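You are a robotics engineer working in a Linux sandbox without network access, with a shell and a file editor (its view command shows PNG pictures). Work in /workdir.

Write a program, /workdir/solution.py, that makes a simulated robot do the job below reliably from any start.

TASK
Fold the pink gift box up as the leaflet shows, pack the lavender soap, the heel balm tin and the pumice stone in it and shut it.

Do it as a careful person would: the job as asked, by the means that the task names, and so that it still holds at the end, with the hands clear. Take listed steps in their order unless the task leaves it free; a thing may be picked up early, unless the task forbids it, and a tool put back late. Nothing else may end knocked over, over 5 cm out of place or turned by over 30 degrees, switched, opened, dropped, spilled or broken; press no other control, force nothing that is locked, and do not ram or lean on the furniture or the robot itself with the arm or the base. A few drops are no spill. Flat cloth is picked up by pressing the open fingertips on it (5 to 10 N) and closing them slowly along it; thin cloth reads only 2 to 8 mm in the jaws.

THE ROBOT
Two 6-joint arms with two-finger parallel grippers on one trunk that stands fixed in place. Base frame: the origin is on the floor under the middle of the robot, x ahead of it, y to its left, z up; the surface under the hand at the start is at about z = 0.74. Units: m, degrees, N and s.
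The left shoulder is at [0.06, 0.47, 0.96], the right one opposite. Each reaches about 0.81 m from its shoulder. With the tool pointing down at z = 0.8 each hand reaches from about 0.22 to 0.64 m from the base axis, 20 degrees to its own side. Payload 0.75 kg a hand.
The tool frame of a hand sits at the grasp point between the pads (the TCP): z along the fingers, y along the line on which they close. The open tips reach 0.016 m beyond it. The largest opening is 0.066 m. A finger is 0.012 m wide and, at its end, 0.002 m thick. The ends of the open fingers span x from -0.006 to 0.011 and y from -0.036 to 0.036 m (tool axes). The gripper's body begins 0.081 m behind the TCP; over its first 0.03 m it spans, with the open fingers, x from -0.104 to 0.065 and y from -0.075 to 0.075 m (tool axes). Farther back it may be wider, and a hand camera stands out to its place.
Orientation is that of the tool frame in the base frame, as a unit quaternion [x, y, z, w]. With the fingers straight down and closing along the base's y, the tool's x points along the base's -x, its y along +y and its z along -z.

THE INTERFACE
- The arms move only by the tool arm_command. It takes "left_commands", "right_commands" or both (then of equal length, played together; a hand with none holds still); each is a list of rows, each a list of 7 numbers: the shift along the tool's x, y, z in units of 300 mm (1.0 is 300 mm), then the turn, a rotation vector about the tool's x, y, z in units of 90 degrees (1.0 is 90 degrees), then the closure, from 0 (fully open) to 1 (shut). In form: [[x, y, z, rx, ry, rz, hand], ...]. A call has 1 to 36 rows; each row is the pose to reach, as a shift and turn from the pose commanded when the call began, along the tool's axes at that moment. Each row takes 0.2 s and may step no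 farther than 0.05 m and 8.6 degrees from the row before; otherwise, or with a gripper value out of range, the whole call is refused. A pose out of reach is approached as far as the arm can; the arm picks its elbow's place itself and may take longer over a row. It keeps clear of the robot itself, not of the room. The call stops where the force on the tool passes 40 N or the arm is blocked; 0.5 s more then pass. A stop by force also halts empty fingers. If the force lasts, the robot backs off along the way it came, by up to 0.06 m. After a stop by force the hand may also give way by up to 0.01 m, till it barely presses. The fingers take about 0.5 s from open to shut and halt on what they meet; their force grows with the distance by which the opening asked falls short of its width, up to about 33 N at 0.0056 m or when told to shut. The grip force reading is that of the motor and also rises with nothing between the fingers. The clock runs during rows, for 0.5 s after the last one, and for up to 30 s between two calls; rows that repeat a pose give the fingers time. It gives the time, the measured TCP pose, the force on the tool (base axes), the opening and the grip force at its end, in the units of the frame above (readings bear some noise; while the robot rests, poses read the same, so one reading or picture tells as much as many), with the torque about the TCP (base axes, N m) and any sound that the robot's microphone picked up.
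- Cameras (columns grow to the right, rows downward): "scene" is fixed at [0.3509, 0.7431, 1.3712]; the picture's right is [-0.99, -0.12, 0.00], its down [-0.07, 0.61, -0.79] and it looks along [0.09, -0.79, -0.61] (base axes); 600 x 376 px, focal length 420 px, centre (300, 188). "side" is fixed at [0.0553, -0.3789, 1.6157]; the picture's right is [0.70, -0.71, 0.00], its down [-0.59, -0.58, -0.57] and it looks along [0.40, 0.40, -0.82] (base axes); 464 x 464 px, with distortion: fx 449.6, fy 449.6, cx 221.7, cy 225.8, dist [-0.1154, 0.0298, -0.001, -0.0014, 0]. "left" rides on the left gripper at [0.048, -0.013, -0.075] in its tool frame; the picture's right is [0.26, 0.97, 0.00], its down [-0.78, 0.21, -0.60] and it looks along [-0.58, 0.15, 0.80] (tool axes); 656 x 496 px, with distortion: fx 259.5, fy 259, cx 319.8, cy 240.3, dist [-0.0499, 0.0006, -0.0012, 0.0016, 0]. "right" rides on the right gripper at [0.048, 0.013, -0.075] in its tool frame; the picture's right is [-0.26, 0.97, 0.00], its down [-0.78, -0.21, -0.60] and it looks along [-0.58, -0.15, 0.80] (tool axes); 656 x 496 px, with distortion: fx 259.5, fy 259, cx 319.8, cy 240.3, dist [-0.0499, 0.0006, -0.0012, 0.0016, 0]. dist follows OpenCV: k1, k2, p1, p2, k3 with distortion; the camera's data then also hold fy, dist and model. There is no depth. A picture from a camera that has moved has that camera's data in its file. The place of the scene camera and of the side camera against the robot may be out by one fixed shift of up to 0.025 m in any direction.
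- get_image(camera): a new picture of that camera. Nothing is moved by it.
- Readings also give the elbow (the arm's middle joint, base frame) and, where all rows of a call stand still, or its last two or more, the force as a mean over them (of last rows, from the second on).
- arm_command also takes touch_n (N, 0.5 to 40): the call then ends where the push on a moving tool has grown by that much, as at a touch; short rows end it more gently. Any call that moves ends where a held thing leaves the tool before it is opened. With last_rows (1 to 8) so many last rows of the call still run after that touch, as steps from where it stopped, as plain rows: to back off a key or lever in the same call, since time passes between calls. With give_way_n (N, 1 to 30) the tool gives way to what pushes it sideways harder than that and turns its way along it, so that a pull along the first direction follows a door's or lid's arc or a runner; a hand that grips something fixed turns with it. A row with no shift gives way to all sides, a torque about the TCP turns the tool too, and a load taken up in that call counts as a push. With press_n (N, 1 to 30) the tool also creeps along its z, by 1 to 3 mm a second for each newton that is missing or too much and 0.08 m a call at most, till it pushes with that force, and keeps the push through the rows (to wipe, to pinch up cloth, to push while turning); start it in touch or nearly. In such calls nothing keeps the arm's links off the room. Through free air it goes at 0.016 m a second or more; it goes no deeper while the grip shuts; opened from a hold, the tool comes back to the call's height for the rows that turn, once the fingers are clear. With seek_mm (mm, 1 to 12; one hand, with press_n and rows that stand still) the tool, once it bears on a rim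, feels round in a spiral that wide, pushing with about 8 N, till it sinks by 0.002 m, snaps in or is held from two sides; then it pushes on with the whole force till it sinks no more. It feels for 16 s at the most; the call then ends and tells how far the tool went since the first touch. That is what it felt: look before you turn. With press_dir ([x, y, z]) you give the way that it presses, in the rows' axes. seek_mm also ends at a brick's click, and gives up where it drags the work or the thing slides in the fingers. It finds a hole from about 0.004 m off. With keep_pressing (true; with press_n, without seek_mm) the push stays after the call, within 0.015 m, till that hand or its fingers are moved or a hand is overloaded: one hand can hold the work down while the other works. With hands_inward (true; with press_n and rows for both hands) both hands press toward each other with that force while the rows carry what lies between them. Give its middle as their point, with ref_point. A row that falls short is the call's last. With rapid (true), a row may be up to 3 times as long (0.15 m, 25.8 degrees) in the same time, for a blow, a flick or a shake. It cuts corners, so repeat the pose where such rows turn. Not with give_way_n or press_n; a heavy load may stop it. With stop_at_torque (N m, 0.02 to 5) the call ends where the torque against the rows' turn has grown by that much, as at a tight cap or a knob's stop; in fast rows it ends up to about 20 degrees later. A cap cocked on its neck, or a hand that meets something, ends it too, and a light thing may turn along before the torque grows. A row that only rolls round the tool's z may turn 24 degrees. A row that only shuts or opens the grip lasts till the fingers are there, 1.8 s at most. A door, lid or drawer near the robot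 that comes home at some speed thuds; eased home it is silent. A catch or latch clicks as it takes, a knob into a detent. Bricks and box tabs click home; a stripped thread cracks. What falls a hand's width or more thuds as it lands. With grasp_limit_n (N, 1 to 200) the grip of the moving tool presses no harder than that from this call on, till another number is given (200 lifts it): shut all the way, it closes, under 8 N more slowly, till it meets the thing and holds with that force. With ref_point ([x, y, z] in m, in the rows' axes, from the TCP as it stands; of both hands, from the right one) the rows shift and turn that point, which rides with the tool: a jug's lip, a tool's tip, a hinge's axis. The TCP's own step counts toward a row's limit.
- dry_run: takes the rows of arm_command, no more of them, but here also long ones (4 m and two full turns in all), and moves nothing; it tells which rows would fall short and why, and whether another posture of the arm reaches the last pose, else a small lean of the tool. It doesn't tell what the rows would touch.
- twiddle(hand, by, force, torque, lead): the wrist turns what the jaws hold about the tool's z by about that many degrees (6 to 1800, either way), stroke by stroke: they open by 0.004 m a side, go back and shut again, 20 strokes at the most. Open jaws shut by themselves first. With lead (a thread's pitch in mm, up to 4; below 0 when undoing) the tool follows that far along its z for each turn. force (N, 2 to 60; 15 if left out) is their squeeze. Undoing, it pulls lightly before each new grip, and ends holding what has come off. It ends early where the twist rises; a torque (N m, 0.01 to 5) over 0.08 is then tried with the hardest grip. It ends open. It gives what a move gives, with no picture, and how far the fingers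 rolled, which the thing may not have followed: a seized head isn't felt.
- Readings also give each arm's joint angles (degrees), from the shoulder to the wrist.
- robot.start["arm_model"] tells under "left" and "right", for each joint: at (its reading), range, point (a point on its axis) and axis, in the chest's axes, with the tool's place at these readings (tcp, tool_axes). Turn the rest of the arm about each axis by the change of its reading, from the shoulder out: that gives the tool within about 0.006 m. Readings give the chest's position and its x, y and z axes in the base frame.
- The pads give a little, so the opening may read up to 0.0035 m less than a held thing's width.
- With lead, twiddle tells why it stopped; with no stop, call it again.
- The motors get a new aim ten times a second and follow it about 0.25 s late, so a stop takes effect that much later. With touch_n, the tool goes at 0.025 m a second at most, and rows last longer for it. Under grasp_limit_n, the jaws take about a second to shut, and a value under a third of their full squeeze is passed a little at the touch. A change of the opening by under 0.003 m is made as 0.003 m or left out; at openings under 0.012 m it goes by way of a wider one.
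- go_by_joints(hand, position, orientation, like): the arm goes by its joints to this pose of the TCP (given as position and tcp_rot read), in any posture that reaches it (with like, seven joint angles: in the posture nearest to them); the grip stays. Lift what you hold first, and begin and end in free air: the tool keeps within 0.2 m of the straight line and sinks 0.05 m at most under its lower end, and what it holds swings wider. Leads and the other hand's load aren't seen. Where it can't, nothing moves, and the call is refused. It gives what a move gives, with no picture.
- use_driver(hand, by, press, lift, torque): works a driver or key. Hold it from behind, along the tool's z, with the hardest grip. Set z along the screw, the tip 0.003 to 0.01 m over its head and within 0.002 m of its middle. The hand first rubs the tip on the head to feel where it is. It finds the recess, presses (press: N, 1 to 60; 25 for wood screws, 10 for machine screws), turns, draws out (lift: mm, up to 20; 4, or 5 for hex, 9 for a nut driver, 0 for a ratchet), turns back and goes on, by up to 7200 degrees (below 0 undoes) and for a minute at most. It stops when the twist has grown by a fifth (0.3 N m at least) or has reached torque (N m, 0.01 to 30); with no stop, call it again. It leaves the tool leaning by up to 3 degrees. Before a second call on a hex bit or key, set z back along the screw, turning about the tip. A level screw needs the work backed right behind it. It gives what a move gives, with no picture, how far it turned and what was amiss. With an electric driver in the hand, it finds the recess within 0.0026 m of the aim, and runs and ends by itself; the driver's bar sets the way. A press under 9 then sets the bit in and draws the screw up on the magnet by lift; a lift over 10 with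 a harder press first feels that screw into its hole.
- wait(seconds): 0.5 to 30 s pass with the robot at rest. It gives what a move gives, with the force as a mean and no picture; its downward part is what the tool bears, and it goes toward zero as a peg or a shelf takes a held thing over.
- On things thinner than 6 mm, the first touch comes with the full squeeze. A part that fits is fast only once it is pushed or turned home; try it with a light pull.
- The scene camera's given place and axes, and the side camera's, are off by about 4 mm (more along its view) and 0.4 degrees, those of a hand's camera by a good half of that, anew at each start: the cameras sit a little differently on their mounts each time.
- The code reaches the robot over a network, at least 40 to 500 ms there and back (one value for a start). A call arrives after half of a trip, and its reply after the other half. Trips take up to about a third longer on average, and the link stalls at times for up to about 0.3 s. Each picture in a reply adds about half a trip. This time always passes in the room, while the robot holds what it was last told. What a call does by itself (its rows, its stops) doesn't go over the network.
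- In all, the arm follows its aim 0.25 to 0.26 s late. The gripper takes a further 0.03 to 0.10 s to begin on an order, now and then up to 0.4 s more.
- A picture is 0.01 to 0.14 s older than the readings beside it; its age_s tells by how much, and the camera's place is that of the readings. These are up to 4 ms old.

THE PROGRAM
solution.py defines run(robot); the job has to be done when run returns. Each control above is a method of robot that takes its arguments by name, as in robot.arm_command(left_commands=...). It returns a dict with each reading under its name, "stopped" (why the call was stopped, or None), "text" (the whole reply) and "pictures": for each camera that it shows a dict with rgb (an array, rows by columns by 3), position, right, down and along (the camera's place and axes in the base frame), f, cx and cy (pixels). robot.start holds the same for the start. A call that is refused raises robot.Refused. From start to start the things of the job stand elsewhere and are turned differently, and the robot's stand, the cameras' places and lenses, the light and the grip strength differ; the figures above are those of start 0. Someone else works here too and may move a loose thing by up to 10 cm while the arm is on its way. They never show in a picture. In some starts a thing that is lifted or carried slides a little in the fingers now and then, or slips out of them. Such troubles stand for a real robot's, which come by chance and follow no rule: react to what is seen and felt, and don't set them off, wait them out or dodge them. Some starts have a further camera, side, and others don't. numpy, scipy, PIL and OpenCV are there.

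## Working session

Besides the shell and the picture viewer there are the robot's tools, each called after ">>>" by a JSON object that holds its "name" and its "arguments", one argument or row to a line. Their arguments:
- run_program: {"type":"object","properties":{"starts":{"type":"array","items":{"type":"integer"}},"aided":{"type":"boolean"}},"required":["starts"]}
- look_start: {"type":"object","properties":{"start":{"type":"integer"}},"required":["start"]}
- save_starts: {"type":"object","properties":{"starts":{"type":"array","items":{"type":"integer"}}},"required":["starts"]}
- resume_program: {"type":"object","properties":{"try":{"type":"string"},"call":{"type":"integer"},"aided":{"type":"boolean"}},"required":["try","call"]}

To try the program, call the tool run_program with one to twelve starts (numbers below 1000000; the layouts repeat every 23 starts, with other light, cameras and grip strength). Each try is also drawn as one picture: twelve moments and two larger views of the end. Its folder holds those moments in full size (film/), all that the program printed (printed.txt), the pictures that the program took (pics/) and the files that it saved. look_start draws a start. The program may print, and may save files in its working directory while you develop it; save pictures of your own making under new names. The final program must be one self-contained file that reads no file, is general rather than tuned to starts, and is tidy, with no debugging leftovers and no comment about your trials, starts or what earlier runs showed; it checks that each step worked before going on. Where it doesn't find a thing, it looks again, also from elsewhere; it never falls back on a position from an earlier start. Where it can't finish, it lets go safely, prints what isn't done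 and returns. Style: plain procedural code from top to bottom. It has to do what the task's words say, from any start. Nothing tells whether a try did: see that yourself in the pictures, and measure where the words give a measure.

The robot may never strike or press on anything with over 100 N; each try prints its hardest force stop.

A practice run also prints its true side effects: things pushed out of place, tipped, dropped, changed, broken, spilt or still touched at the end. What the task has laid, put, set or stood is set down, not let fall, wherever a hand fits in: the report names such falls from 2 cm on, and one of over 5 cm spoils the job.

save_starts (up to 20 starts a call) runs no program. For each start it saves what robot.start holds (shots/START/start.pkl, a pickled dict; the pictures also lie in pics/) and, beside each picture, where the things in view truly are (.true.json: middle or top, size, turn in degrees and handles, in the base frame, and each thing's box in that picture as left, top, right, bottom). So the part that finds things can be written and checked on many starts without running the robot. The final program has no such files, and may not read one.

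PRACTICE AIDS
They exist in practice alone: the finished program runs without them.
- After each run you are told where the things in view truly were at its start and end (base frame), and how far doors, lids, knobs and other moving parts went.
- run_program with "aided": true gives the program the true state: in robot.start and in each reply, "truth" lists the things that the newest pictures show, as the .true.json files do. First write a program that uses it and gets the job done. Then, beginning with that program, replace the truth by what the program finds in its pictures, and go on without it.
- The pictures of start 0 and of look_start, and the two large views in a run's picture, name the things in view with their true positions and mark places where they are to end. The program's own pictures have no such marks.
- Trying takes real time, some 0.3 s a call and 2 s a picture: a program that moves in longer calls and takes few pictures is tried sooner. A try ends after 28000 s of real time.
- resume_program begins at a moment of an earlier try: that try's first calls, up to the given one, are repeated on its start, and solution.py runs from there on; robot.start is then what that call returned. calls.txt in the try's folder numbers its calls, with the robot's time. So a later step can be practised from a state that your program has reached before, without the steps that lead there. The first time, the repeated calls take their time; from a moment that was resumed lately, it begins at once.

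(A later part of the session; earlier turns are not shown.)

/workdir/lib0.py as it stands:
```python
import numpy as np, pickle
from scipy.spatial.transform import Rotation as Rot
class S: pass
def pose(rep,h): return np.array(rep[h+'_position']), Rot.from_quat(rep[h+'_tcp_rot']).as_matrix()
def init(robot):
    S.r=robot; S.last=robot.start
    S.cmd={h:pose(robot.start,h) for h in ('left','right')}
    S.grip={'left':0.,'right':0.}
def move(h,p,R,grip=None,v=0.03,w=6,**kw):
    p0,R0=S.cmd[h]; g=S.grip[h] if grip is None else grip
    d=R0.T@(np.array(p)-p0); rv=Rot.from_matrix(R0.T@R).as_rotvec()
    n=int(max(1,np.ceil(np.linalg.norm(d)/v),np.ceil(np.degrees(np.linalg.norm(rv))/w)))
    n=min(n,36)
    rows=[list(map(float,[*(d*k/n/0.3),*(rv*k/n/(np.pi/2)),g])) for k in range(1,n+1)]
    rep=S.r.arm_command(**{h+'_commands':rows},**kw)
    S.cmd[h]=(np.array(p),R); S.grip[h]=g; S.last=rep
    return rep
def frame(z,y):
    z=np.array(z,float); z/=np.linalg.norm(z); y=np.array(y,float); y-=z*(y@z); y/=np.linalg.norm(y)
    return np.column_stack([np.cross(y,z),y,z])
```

View /workdir/v/a.png

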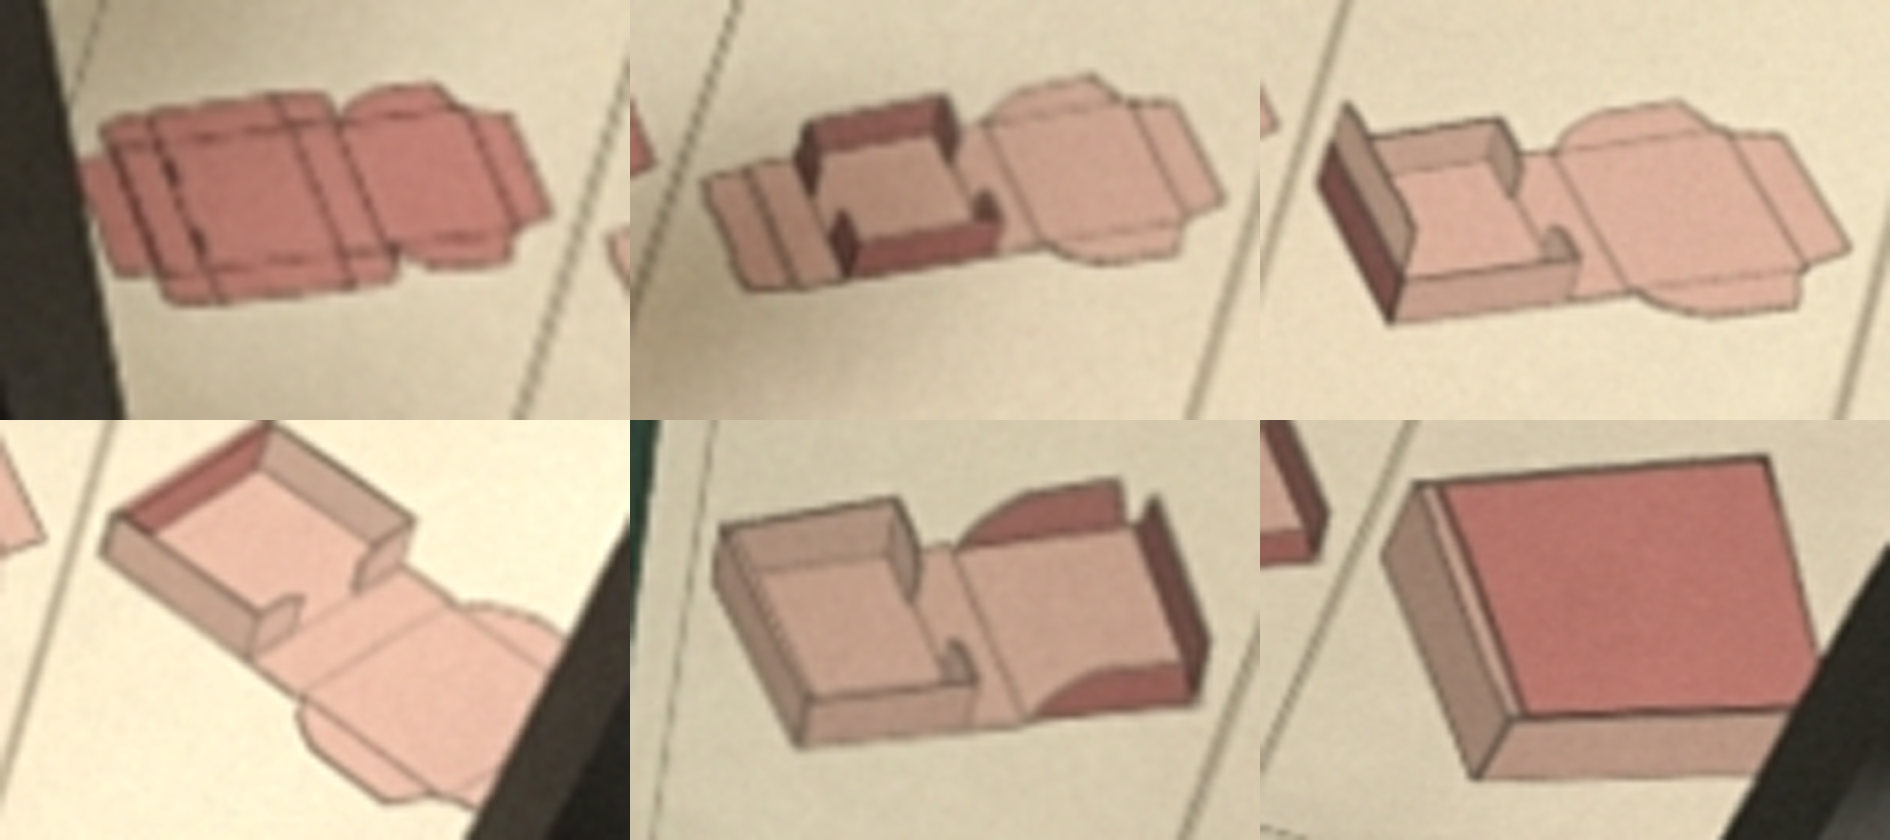

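```bash
cd /workdir; cat > vis0.py <<'E'
import numpy as np, cv2, json, glob, pickle
def Kd(c):
    K=np.array([[c['f'],0,c['cx']],[0,c.get('fy',c['f']),c['cy']],[0,0,1.]])
    return K,np.array(c.get('dist',np.zeros(5)),float)
def camR(c):
    R=np.column_stack([c['right'],c['down'],c['along']]); u,_,v=np.linalg.svd(R); return u@v
def project(c,P,R=None,t=None):
    R=camR(c) if R is None else R; t=np.array(c['position']) if t is None else t
    q=(np.asarray(P)-t)@R
    x,y=q[...,0]/q[...,2],q[...,1]/q[...,2]
    K,(k1,k2,p1,p2,k3)=Kd(c); r2=np.minimum(x*x+y*y,4)
    g=1+k1*r2+k2*r2**2+k3*r2**3
    return np.stack([K[0,0]*(x*g+2*p1*x*y+p2*(r2+2*x*x))+K[0,2],K[1,1]*(y*g+p1*(r2+2*y*y)+2*p2*x*y)+K[1,2]],-1)
def truth(i):
    T={}
    for f in glob.glob(f'/workdir/shots/{i}/pics/*.true.json'):
        for t in json.load(open(f))['things']: T[t['name']]=t
    return T
def boxpose(T):
    b=T['pink gift box']; a=np.radians(b['yaw'])
    if 'pink gift box lid' in T and 'pink gift box inner wall' in T:
        d=np.array(T['pink gift box lid']['pivot'][:2])-np.array(T['pink gift box inner wall']['pivot'][:2]); a=np.arctan2(d[1],d[0])-np.pi/2
    return np.array([[np.cos(a),-np.sin(a),0],[np.sin(a),np.cos(a),0],[0,0,1]]),np.array([*b['centre'][:2],0.74])
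def loadpic(f):
    c=json.load(open(f[:-4]+'.json')); c['rgb']=cv2.imread(f)[:,:,::-1].copy(); return c
def rect(c,R,t,s=2,z=0.003):
    xs=np.arange(-170*s,170*s)/s/1000; ys=np.arange(340*s,-210*s,-1)/s/1000
    X,Y=np.meshgrid(xs,ys); P=np.stack([X,Y,X*0+z],-1)@R.T+t
    uv=project(c,P).astype(np.float32)
    return cv2.remap(c['rgb'],uv[...,0],uv[...,1],cv2.INTER_CUBIC)
E
python3 -c "
from vis0 import *
ims=[]
for i,cam in ((13,'scene'),(11,'scene'),(20,'left'),(2,'left'),(12,'left'),(7,'left')):
    s=pickle.load(open(f'shots/{i}/start.pkl','rb')); R,t=boxpose(truth(i))
    im=rect(s['pictures'][cam],R,t,s=1.5)[:,:,::-1].copy()
    for x in (-91.5,91.5): cv2.line(im,(int((x+170)*1.5),0),(int((x+170)*1.5),2000),(255,0,0),1)
    for y in (-76.5,76.5): cv2.line(im,(0,int((340-y)*1.5)),(2000,int((340-y)*1.5)),(255,0,0),1)
    ims.append(im)
cv2.imwrite('v/a.png',np.vstack([np.hstack(ims[:3]),np.hstack(ims[3:])]))
"
```

```text
(no output)
```

View /workdir/v/a.png

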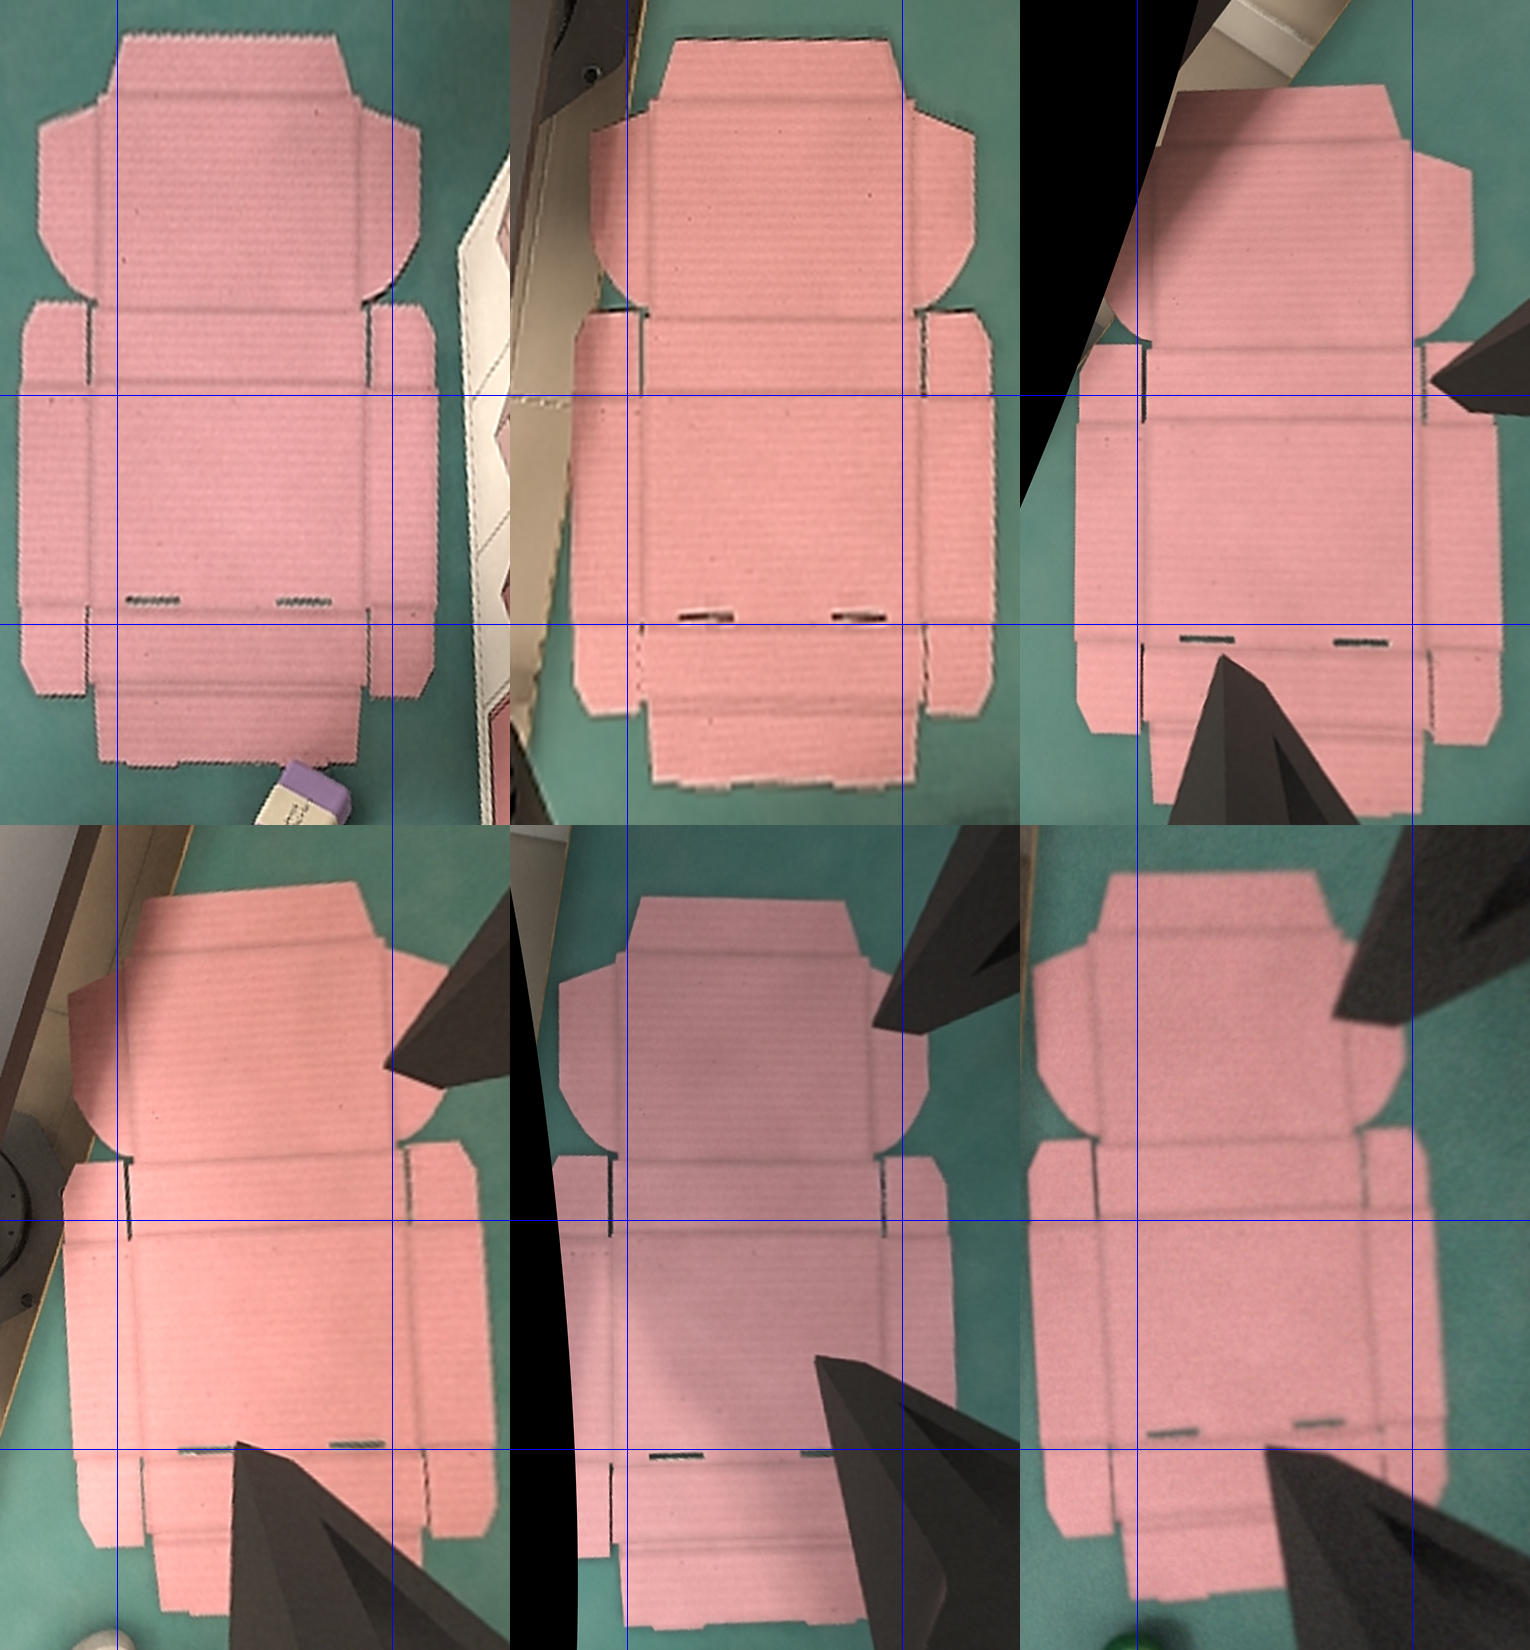

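```bash
cd /workdir; cat > tmpl.py <<'E'
from vis0 import *
from scipy.spatial.transform import Rotation as Rot
from scipy.optimize import least_squares
from scipy.ndimage import map_coordinates, gaussian_filter
half=np.array([(0,307),(71,307),(81.3,267.4),(87,267.4),(87,260),(127,245),(127,175),(115,150),(100,135),(88,129),(95,127),(127,127),(138,108),(139.5,73),(139.5,-73),(138,-112),(127,-133),(95,-133),(87.5,-133),(86,-178),(68,-178),(68,-181),(34,-181),(34,-178),(0,-178)])/1000
out=np.vstack([half,half[::-1]*[-1,1]])
def samples(poly,step=0.006):
    P=[];N=[]
    for a,b in zip(poly[:-1],poly[1:]):
        L=np.linalg.norm(b-a)
        if L<0.015: continue
        t=(b-a)/L
        for s in np.arange(0.004,L-0.003,step): P.append(a+t*s); N.append([-t[1],t[0]])
    return np.array(P),np.array(N)
P2,N2=samples(out)
cre=[((-91.5,-65),(-91.5,65)),((91.5,-65),(91.5,65)),((-80,76.5),(80,76.5)),((-80,124.5),(80,124.5)),((-75,267.4),(75,267.4)),((-87,140),(-87,250)),((87,140),(87,250)),((-25,-76.6),(25,-76.6)),((-80,-128),(80,-128))]
CP,CN=map(np.vstack,zip(*[samples(np.array(c)/1000) for c in cre]))
def fit(c,Rb,tb,crease=False):
    R=Rb.T@camR(c); t=Rb.T@(np.array(c['position'])-tb); R0,t0=R.copy(),t.copy()
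    im=gaussian_filter(c['rgb'].astype(float),(0.7,0.7,0))
    ch=(im[...,0]-im[...,1])/(im[...,0]+im[...,1]+20); red=im[...,0]
    N=np.c_[N2,0*N2[:,0]]
    for w in (30,20,12,6,4,3,3):
        P=np.c_[P2,np.where(((t[:2]-P2)*N2).sum(1)>0,0.0015,0.003)]
        uv=project(c,P,R,t); T=project(c,P+np.cross(N,[0,0,1])*1e-3,R,t)-uv; n=np.c_[-T[:,1],T[:,0]]; n/=np.linalg.norm(n,axis=1)[:,None]
        n*=np.sign(((project(c,P+N*1e-3,R,t)-uv)*n).sum(1))[:,None]
        s=np.arange(-w-3,w+3.01,0.5); q=uv[:,None]+s[None,:,None]*n[:,None]
        g=lambda I: map_coordinates(I,[q[...,1],q[...,0]],order=1,cval=np.nan)
        C,Rr=g(ch),g(red)
        sc=(Rr[:,4:-8]-Rr[:,8:-4])*(C[:,12:]<-0.08)*(C[:,:-12]>-0.02)*(Rr[:,:-12]>70); sc=np.nan_to_num(sc)
        k=sc.argmax(1); ok=(sc.max(1)>15)&(k>0)&(k<sc.shape[1]-1)&(((P-t)@R)[:,2]>0.05); kk=np.clip(k,1,sc.shape[1]-2); i=np.arange(len(k))
        gr=Rr[:,4:-8]-Rr[:,8:-4]
        a,b,d=gr[i,kk-1],gr[i,kk],gr[i,kk+1]; off=s[6:-6][kk]+0.5*np.clip(np.nan_to_num(0.5*(a-d)/(a-2*b+d-1e-9)),-1,1)
        m=uv+off[:,None]*n
        PP,mm,nn=P[ok],m[ok],n[ok]
        if len(PP)<30: return None
        def res(x):
            r=((project(c,PP,R@Rot.from_rotvec(x[:3]).as_matrix(),t+x[3:])-mm)*nn).sum(1)
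            return np.r_[r,(t+x[3:]-t0)/0.03]
        r=least_squares(res,np.zeros(6),loss='cauchy',f_scale=w/5,x_scale=[1,1,1,.3,.3,.3])
        R=R@Rot.from_rotvec(r.x[:3]).as_matrix(); t=t+r.x[3:]
    return R,t,R0,t0,(np.abs(r.fun)<1).sum(),np.median(np.abs(r.fun))
if __name__=='__main__':
    acc=0;wt=0
    for i in range(40):
        s=pickle.load(open(f'shots/{i}/start.pkl','rb')); Rb,tb=boxpose(truth(i)); c=s['pictures']['left']
        f=fit(c,Rb,tb)
        if f is None: continue
        R,t,R0,t0,n,md=f
        Rt=Rot.from_quat(s['left_tcp_rot']).as_matrix(); tcp=np.array(s['left_position'])
        rel=camR(c).T@(tcp-np.array(c['position']))
        e=Rb@(t+R@rel)+tb-tcp
        print(i,n,round(md,2),'rot',np.round(np.degrees(Rot.from_matrix(Rb@R@camR(c).T).as_rotvec()),1),'cam',np.round(Rb@(t-t0)*1000,1),'tcp',np.round(e*1000,1))
        if n>110 and md<0.5:
            c2=dict(c,position=t,right=R[:,0],down=R[:,1],along=R[:,2]); im=rect(c2,np.eye(3),np.zeros(3),s=3).astype(float)
            w=((im[...,1]>60)&((im[...,0]>110)|(im[...,1]>1.25*im[...,0]))).astype(np.uint8); w=cv2.morphologyEx(w,cv2.MORPH_CLOSE,np.ones((15,15),np.uint8))[...,None]
            acc=acc+im*w; wt=wt+w
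    a=(acc/np.maximum(wt,1)); cv2.imwrite('v/tmpl.png',a[:,:,::-1])
    a=np.clip((a-60)*1.6,0,255).astype(np.uint8)[:,:,::-1].copy()
    cv2.polylines(a,[np.int32(np.c_[(out[:,0]*1000+170)*3,(340-out[:,1]*1000)*3]*16)],True,(255,0,0),1,cv2.LINE_AA,4)
    for p,q in cre: cv2.line(a,(int((p[0]+170)*3),int((340-p[1])*3)),(int((p[0]*.8+q[0]*.2+170)*3),int((340-p[1]*.8-q[1]*.2)*3)),(255,0,0),1)
    cv2.imwrite('v/a.png',a)
E
python3 tmpl.py
```

```text
0 158 0.12 rot [-1.5  1.6 -0.8] cam [1.8 3.6 4.9] tcp [-0.2  1.   3.2]
1 151 0.09 rot [-1.8 -1.1  3.1] cam [ 0.3 -6.9 -8. ] tcp [ 1.  -6.6 -7.5]
2 142 0.16 rot [-0.3  2.5 -3. ] cam [ 2.7 10.   9.9] tcp [-0.   7.1  7.7]
3 75 0.2 rot [ 0.6 -0.7 -0.4] cam [ 1.9 -3.7  2.9] tcp [ 3.  -3.2  3.6]
4 137 0.08 rot [1.7 2.4 0.8] cam [6.6 4.6 4.1] tcp [3.2 7.5 2.6]
5 122 0.08 rot [ 2.5 -0.9  1.4] cam [ 5.8 -2.6 -2.2] tcp [ 6.6  1.8 -0.8]
6 171 0.13 rot [ 0.9 -0.8  0.3] cam [ 1.  -3.6 -1.9] tcp [ 2.  -2.2 -1. ]
7 181 0.2 rot [ 1.4 -3.5 -3.2] cam [-1.9 -6.9 -5.4] tcp [ 3.3 -7.9 -2. ]
8 108 0.15 rot [-2.6 -0.8  2. ] cam [-2.5 -3.  -0.8] tcp [-1.9 -4.6 -0.7]
9 140 0.16 rot [ 1.8 -0.1 -2.1] cam [ 6.4 -0.2 -1.3] tcp [ 7.1  0.3 -0.8]
10 145 0.13 rot [ 3.2 -0.2 -1.1] cam [ 5.1  1.5 -4.4] tcp [ 5.7  4.7 -3.3]
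11 122 0.17 rot [-0.7 -2.3 -3.1] cam [-1.1 -3.2 -4.1] tcp [ 2.5 -6.9 -2.3]
12 144 0.11 rot [ 2.6 -1.8 -0.3] cam [-0.5 -5.4 -1.3] tcp [ 1.8 -2.3  0.9]
13 174 0.17 rot [-0.4 -2.1 -0.2] cam [-2.8 -6.6 -1.9] tcp [ 0.  -7.4 -0.1]
14 160 0.13 rot [-2.3  1.5  2. ] cam [ 2.9 -3.3  3.1] tcp [ 0.5 -4.6  1.3]
15 154 0.16 rot [-1.2  0.   1.6] cam [ 2.5 -2.4 -0.1] tcp [ 2.1 -2.6 -0.4]
16 154 0.12 rot [-1.4 -0.2 -1.4] cam [-4.7 -0.8  2.4] tcp [-4.2 -3.8  2.2]
17 170 0.12 rot [-2.4 -0.9 -2.3] cam [-3.5 -3.   2.1] tcp [-1.8 -8.   2.5]
18 169 0.15 rot [ 0.7 -5.1 -1.6] cam [-8.1 -8.7 -7.3] tcp [-1.3 -9.2 -2.5]
19 173 0.22 rot [0.7 0.  2.4] cam [ 3.5 -2.4 -2.1] tcp [ 2.9  0.5 -2. ]
20 148 0.16 rot [0.7 3.3 0.4] cam [5.4 4.4 5.4] tcp [1.  5.5 3. ]
21 93 0.13 rot [ 2.3 -3.8  0.9] cam [-4.7 -5.4 -4.8] tcp [-0.  -1.6 -0.8]
22 156 0.11 rot [ 0.2 -1.7  0.4] cam [ 1.3 -4.3 -4.8] tcp [ 3.4 -3.7 -3.3]
23 159 0.09 rot [-1.3  1.8 -0.6] cam [1.  4.  2.9] tcp [-1.2  1.8  1.2]
24 126 0.2 rot [-1.5 -1.5  3. ] cam [-4.5 -7.2  0.4] tcp [-3.3 -6.6  1.4]
25 133 0.16 rot [-0.8  2.9 -2.4] cam [ 1.8  8.6 11. ] tcp [-1.5  5.6  8.5]
26 91 0.18 rot [-0.3 -0.8 -1. ] cam [ 0.1 -1.  -0.7] tcp [ 1.4 -2.2 -0.1]
27 148 0.15 rot [1.4 2.3 0.8] cam [7.5 3.4 4.8] tcp [4.2 5.9 3.3]
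28 124 0.13 rot [ 2.6 -1.   0.3] cam [ 4.2 -2.9 -1.1] tcp [5.5 0.7 0.5]
29 166 0.19 rot [ 1.1 -1.2  0.3] cam [ 2.1 -1.7 -2.6] tcp [ 3.6 -0.1 -1.3]
30 180 0.21 rot [ 1.3 -3.5 -3.9] cam [-5.7 -3.5 -6.1] tcp [-0.3 -5.3 -2.6]
31 104 0.1 rot [-2.  -1.   2.5] cam [-3.4 -7.8  0.7] tcp [-2.7 -8.4  1. ]
32 143 0.15 rot [ 1.6 -0.3 -2. ] cam [ 0.9  1.4 -0.3] tcp [1.7 1.7 0.3]
33 142 0.15 rot [ 2.8 -0.4 -1.1] cam [-0.1 -0.2 -1. ] tcp [0.7 2.4 0. ]
34 135 0.15 rot [-1.3 -2.2 -2.7] cam [-1.1 -7.9 -7.9] tcp [  2.3 -12.   -6.2]
35 183 0.18 rot [ 2.2 -2.   0.9] cam [-0.6 -1.8 -6.3] tcp [ 1.7  1.8 -3.9]
36 150 0.21 rot [-0.6 -2.1 -0.8] cam [-3.2 -2.5 -4.8] tcp [-0.3 -4.  -3.1]
37 171 0.15 rot [-2.1  1.7  2.5] cam [2.5 2.5 8.3] tcp [-0.3  1.7  6.4]
38 150 0.13 rot [-0.8 -0.1  1.8] cam [-1.9 -3.5  3.7] tcp [-2.2 -3.1  3.6]
39 149 0.13 rot [-1.3 -0.2 -1.3] cam [-3.  -1.   0.8] tcp [-2.5 -3.8  0.7][ WARN:0@8.845] global loadsave.cpp:1063 imwrite_ Unsupported depth image for selected encoder is fallbacked to CV_8U.
```

View /workdir/v/a.png

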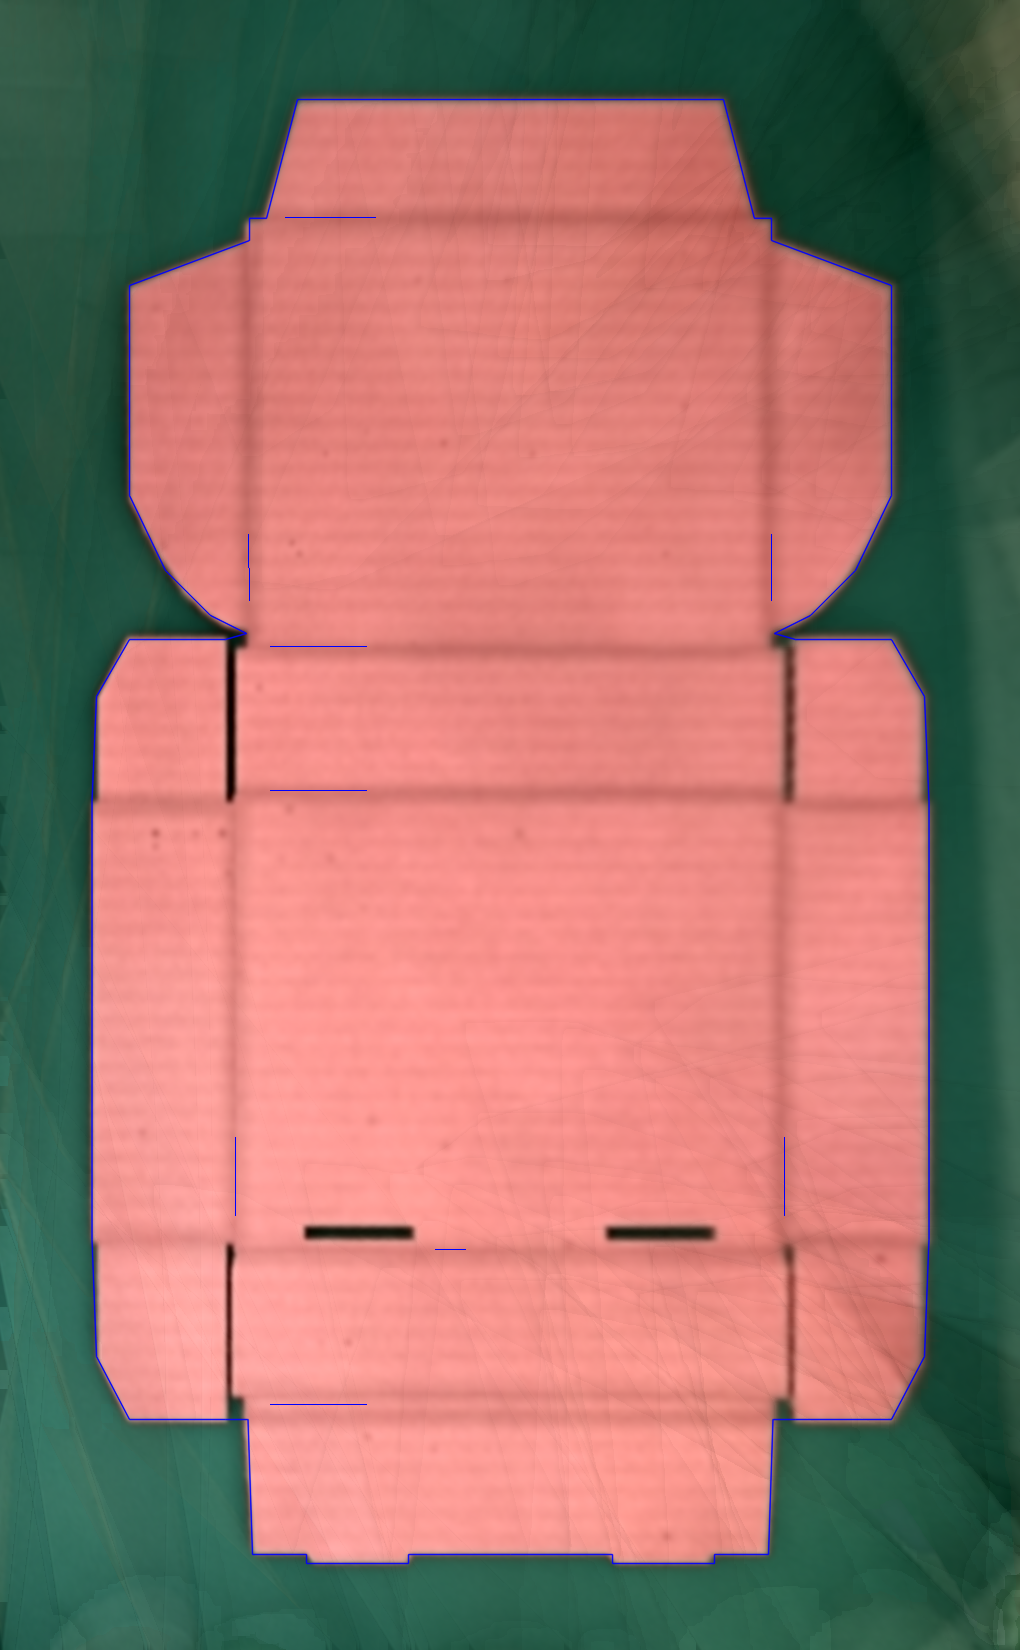

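```bash
cd /workdir; cat > kin.py <<'E'
import numpy as np
from scipy.spatial.transform import Rotation as Rot
J6=[0,1,3,4,5,6]
ARM={}
def load_arms(start):
    for h in ('left','right'):
        m=start['arm_model'][h]; chest=np.array(start['chest position'])
        ax=np.array(m['axis'])[J6]; u,_,v=np.linalg.svd(np.array(m['tool_axes']).T)
        ARM[h]=dict(at=np.radians(m['at'])[J6],point=np.array(m['point'])[J6]+chest,axis=ax/np.linalg.norm(ax,axis=1)[:,None],tcp=np.array(m['tcp'])+chest,rot=u@v,lim=np.radians(m['range'])[J6])
def rotm(v):
    a=np.sqrt(v[0]**2+v[1]**2+v[2]**2)
    if a<1e-12: return np.eye(3)
    x,y,z=v/a; K=np.array([[0,-z,y],[z,0,-x],[-y,x,0]])
    return np.eye(3)+np.sin(a)*K+(1-np.cos(a))*K@K
def fk(h,q):
    a=ARM[h]; R=np.eye(3); t=np.zeros(3); P=[];A=[]
    for i in range(6):
        P.append(R@a['point'][i]+t); A.append(R@a['axis'][i])
        r=rotm(a['axis'][i]*(q[i]-a['at'][i])); t=t+R@(a['point'][i]-r@a['point'][i]); R=R@r
    p=R@a['tcp']+t; A=np.array(A); P=np.array(P)
    return p,R@a['rot'],np.vstack([np.cross(A,p-P).T,A.T]),P
def ik(h,p,R,q):
    q=np.array(q,float); lim=ARM[h]['lim']
    for _ in range(60):
        p1,R1,J,_=fk(h,q); e=np.r_[p-p1,0.2*Rot.from_matrix(R@R1.T).as_rotvec()]
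        if np.linalg.norm(e)<2e-5: break
        J[3:]*=0.2; d=np.linalg.solve(J.T@J+1e-5*np.eye(6),J.T@e)
        q=np.clip(q+d*min(1,0.3/np.abs(d).max()),lim[:,0],lim[:,1])
    return q,np.linalg.norm(e)
def joints(rep,h): return np.radians(rep[h+'_joint angles'])[J6]
def frame(z,y):
    z=np.array(z,float); z/=np.linalg.norm(z); y=np.array(y,float); y-=z*(y@z); y/=np.linalg.norm(y)
    return np.column_stack([np.cross(y,z),y,z])
def pose(rep,h): return np.array(rep[h+'_position']), Rot.from_quat(rep[h+'_tcp_rot']).as_matrix()
E
cat > solution.py <<'E'
import sys; sys.path.insert(0,'/workdir')
from lib0 import *
from kin import *
def run(robot):
    init(robot); load_arms(robot.start); log=[]; rng=np.random.default_rng(1)
    def rec(h,pic=False):
        rep=S.last; c=robot.get_image(camera=h)['pictures'][h] if pic else None
        log.append((h,S.cmd[h],{k:v for k,v in rep.items() if k not in('pictures',)},c))
    home={'left':np.array([0.35,0.4,1.0]),'right':np.array([0.35,-0.4,1.0])}
    for h in home: move(h,home[h],frame([0,0,-1],[0,1,0])); rec(h)
    for h,sg in (('left',1),('right',-1)):
        n=0
        while n<14:
            p=np.array([rng.uniform(0.32,0.5),sg*rng.uniform(-0.08,0.2),rng.uniform(0.8,0.93)])
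            az=rng.uniform(-1.3,1.3); tilt=rng.uniform(0,0.8)
            z=np.array([np.sin(tilt)*np.cos(az-sg*1.0),np.sin(tilt)*np.sin(az-sg*1.0),-np.cos(tilt)])
            a=rng.uniform(-1.2,1.2)-sg*1.0; R=frame(z,[-np.sin(a),np.cos(a),0])
            cam=p+R@[0.048,0,-0.075]; d=R@[-0.35,0,0.9]; hit=cam+d*(0.74-cam[2])/d[2]
            if np.linalg.norm(hit[:2]-[0.4,0.08])>0.12: continue
            q=joints(S.last,h); ok=True; p0,R0=S.cmd[h]; rv=Rot.from_matrix(R0.T@R).as_rotvec()
            for s in np.linspace(0.1,1,10):
                q,e=ik(h,p0+(p-p0)*s,R0@rotm(rv*s),q)
                if e>1e-4 or q[2]<0.3 or q[4]<0.3 or q[4]>2.0 or abs(q[5])>2.8: ok=False;break
            if not ok: continue
            n+=1; move(h,p,R); rec(h,True)
            if n%4==0:
                for d in ([0,0,0.004],[0,0,0.008],[0,0,0.016],[0,0,0.008],[0,0,0],[0.005,0,0],[0.015,0,0],[0,0.01,0],[0,-0.01,0],[0,0,0]):
                    move(h,p+d,R); rec(h)
                S.last=robot.wait(seconds=3); rec(h)
        move(h,home[h],frame([0,0,-1],[0,1,0])); rec(h)
    pickle.dump((robot.start,log),open('log.pkl','wb'))
E
```

```text
(no output)
```

>>> {"name": "run_program", "arguments": {
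  "starts": [0],
  "aided": true
}}

```text
start 0: the program ran to its end; ended at 149 s after 126 calls; force stops 0; side effects: none; picture: runs/004_start0/film.png
truly, at the start (base frame, m): pink gift box middle [0.387, 0.055, 0.741], turned -22.0 degrees; lavender soap middle [0.637, -0.223, 0.752], turned -93.0 degrees; pink gift box inside top [0.388, 0.056, 0.743], turned -22.0 degrees; heel balm tin middle [0.539, -0.236, 0.752], turned -118.0 degrees; pumice stone middle [0.375, -0.272, 0.751], turned -98.0 degrees; pink gift box left side middle [0.279, 0.097, 0.741], turned to 0.0 degrees (shut 90.0, open 0.0); pink gift box back wall middle [0.424, 0.149, 0.741], turned to -0.0 degrees (shut 90.0, open 0.0); pink gift box left back ear middle [0.316, 0.19, 0.741], turned to 0.0 degrees (shut 90.0, open 0.0); pink gift box front wall middle [0.35, -0.039, 0.741], turned to -0.0 degrees (shut 90.0, open 0.0); pink gift box left front ear middle [0.242, 0.002, 0.741], turned to -0.0 degrees (shut 90.0, open 0.0); pink gift box wall top middle [0.34, -0.064, 0.741], turned to -0.0 degrees (shut 90.0, open 0.0); pink gift box right side middle [0.495, 0.012, 0.741], turned to 0.0 degrees (shut 90.0, open 0.0); pink gift box inner wall middle [0.33, -0.089, 0.741], turned to 0.0 degrees (shut 90.0, open 0.0); pink gift box right back ear middle [0.531, 0.106, 0.741], turned to 0.0 degrees (shut 90.0, open 0.0); pink gift box lid middle [0.459, 0.237, 0.741], turned to 0.0 degrees (shut 90.0, open 0.0); pink gift box right front ear middle [0.457, -0.083, 0.741], turned to -0.0 degrees (shut 90.0, open 0.0)
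truly, at the end (base frame, m): pink gift box middle [0.387, 0.055, 0.741], turned -22.0 degrees; lavender soap middle [0.637, -0.223, 0.752], turned -93.0 degrees; pink gift box inside top [0.388, 0.056, 0.743], turned -22.0 degrees; heel balm tin middle [0.539, -0.236, 0.752], turned -118.0 degrees; pumice stone middle [0.375, -0.272, 0.751], turned -98.0 degrees; pink gift box left lid wing middle [0.362, 0.279, 0.741], turned to 0.0 degrees (shut 90.0, open 0.0); pink gift box lid flap middle [0.492, 0.322, 0.741], turned to 0.0 degrees (shut 90.0, open 0.0); pink gift box lid middle [0.459, 0.237, 0.741], turned to 0.0 degrees (shut 90.0, open 0.0); pink gift box left back ear middle [0.316, 0.19, 0.741], turned to 0.0 degrees (shut 90.0, open 0.0); pink gift box back wall middle [0.424, 0.149, 0.741], turned to -0.0 degrees (shut 90.0, open 0.0); pink gift box right lid wing middle [0.558, 0.202, 0.741], turned to 0.0 degrees (shut 90.0, open 0.0); pink gift box inner wall middle [0.33, -0.089, 0.741], turned to 0.0 degrees (shut 90.0, open 0.0); pink gift box left side middle [0.279, 0.097, 0.741], turned to 0.0 degrees (shut 90.0, open 0.0); pink gift box right front ear middle [0.457, -0.083, 0.741], turned to -0.0 degrees (shut 90.0, open 0.0); pink gift box wall top middle [0.34, -0.064, 0.741], turned to -0.0 degrees (shut 90.0, open 0.0); pink gift box right back ear middle [0.531, 0.106, 0.741], turned to 0.0 degrees (shut 90.0, open 0.0)
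truly, parts that move: pink gift box left side turns from 90 (shut) to 0 (open) degrees: 0 at the start, 0 to 0 on the way, 0 at the end; pink gift box back wall turns from 90 (shut) to 0 (open) degrees: -0 at the start, -0 to -0 on the way, -0 at the end; pink gift box left back ear turns from 90 (shut) to 0 (open) degrees: 0 at the start, 0 to 0 on the way, 0 at the end; pink gift box front wall turns from 90 (shut) to 0 (open) degrees: -0 at the start, -0 to -0 on the way, -0 at the end; pink gift box left front ear turns from 90 (shut) to 0 (open) degrees: -0 at the start, -0 to -0 on the way, -0 at the end; pink gift box wall top turns from 90 (shut) to 0 (open) degrees: -0 at the start, -0 to -0 on the way, -0 at the end; pink gift box right side turns from 90 (shut) to 0 (open) degrees: 0 at the start, 0 to 0 on the way, 0 at the end; pink gift box inner wall turns from 90 (shut) to 0 (open) degrees: 0 at the start, 0 to 0 on the way, 0 at the end
```

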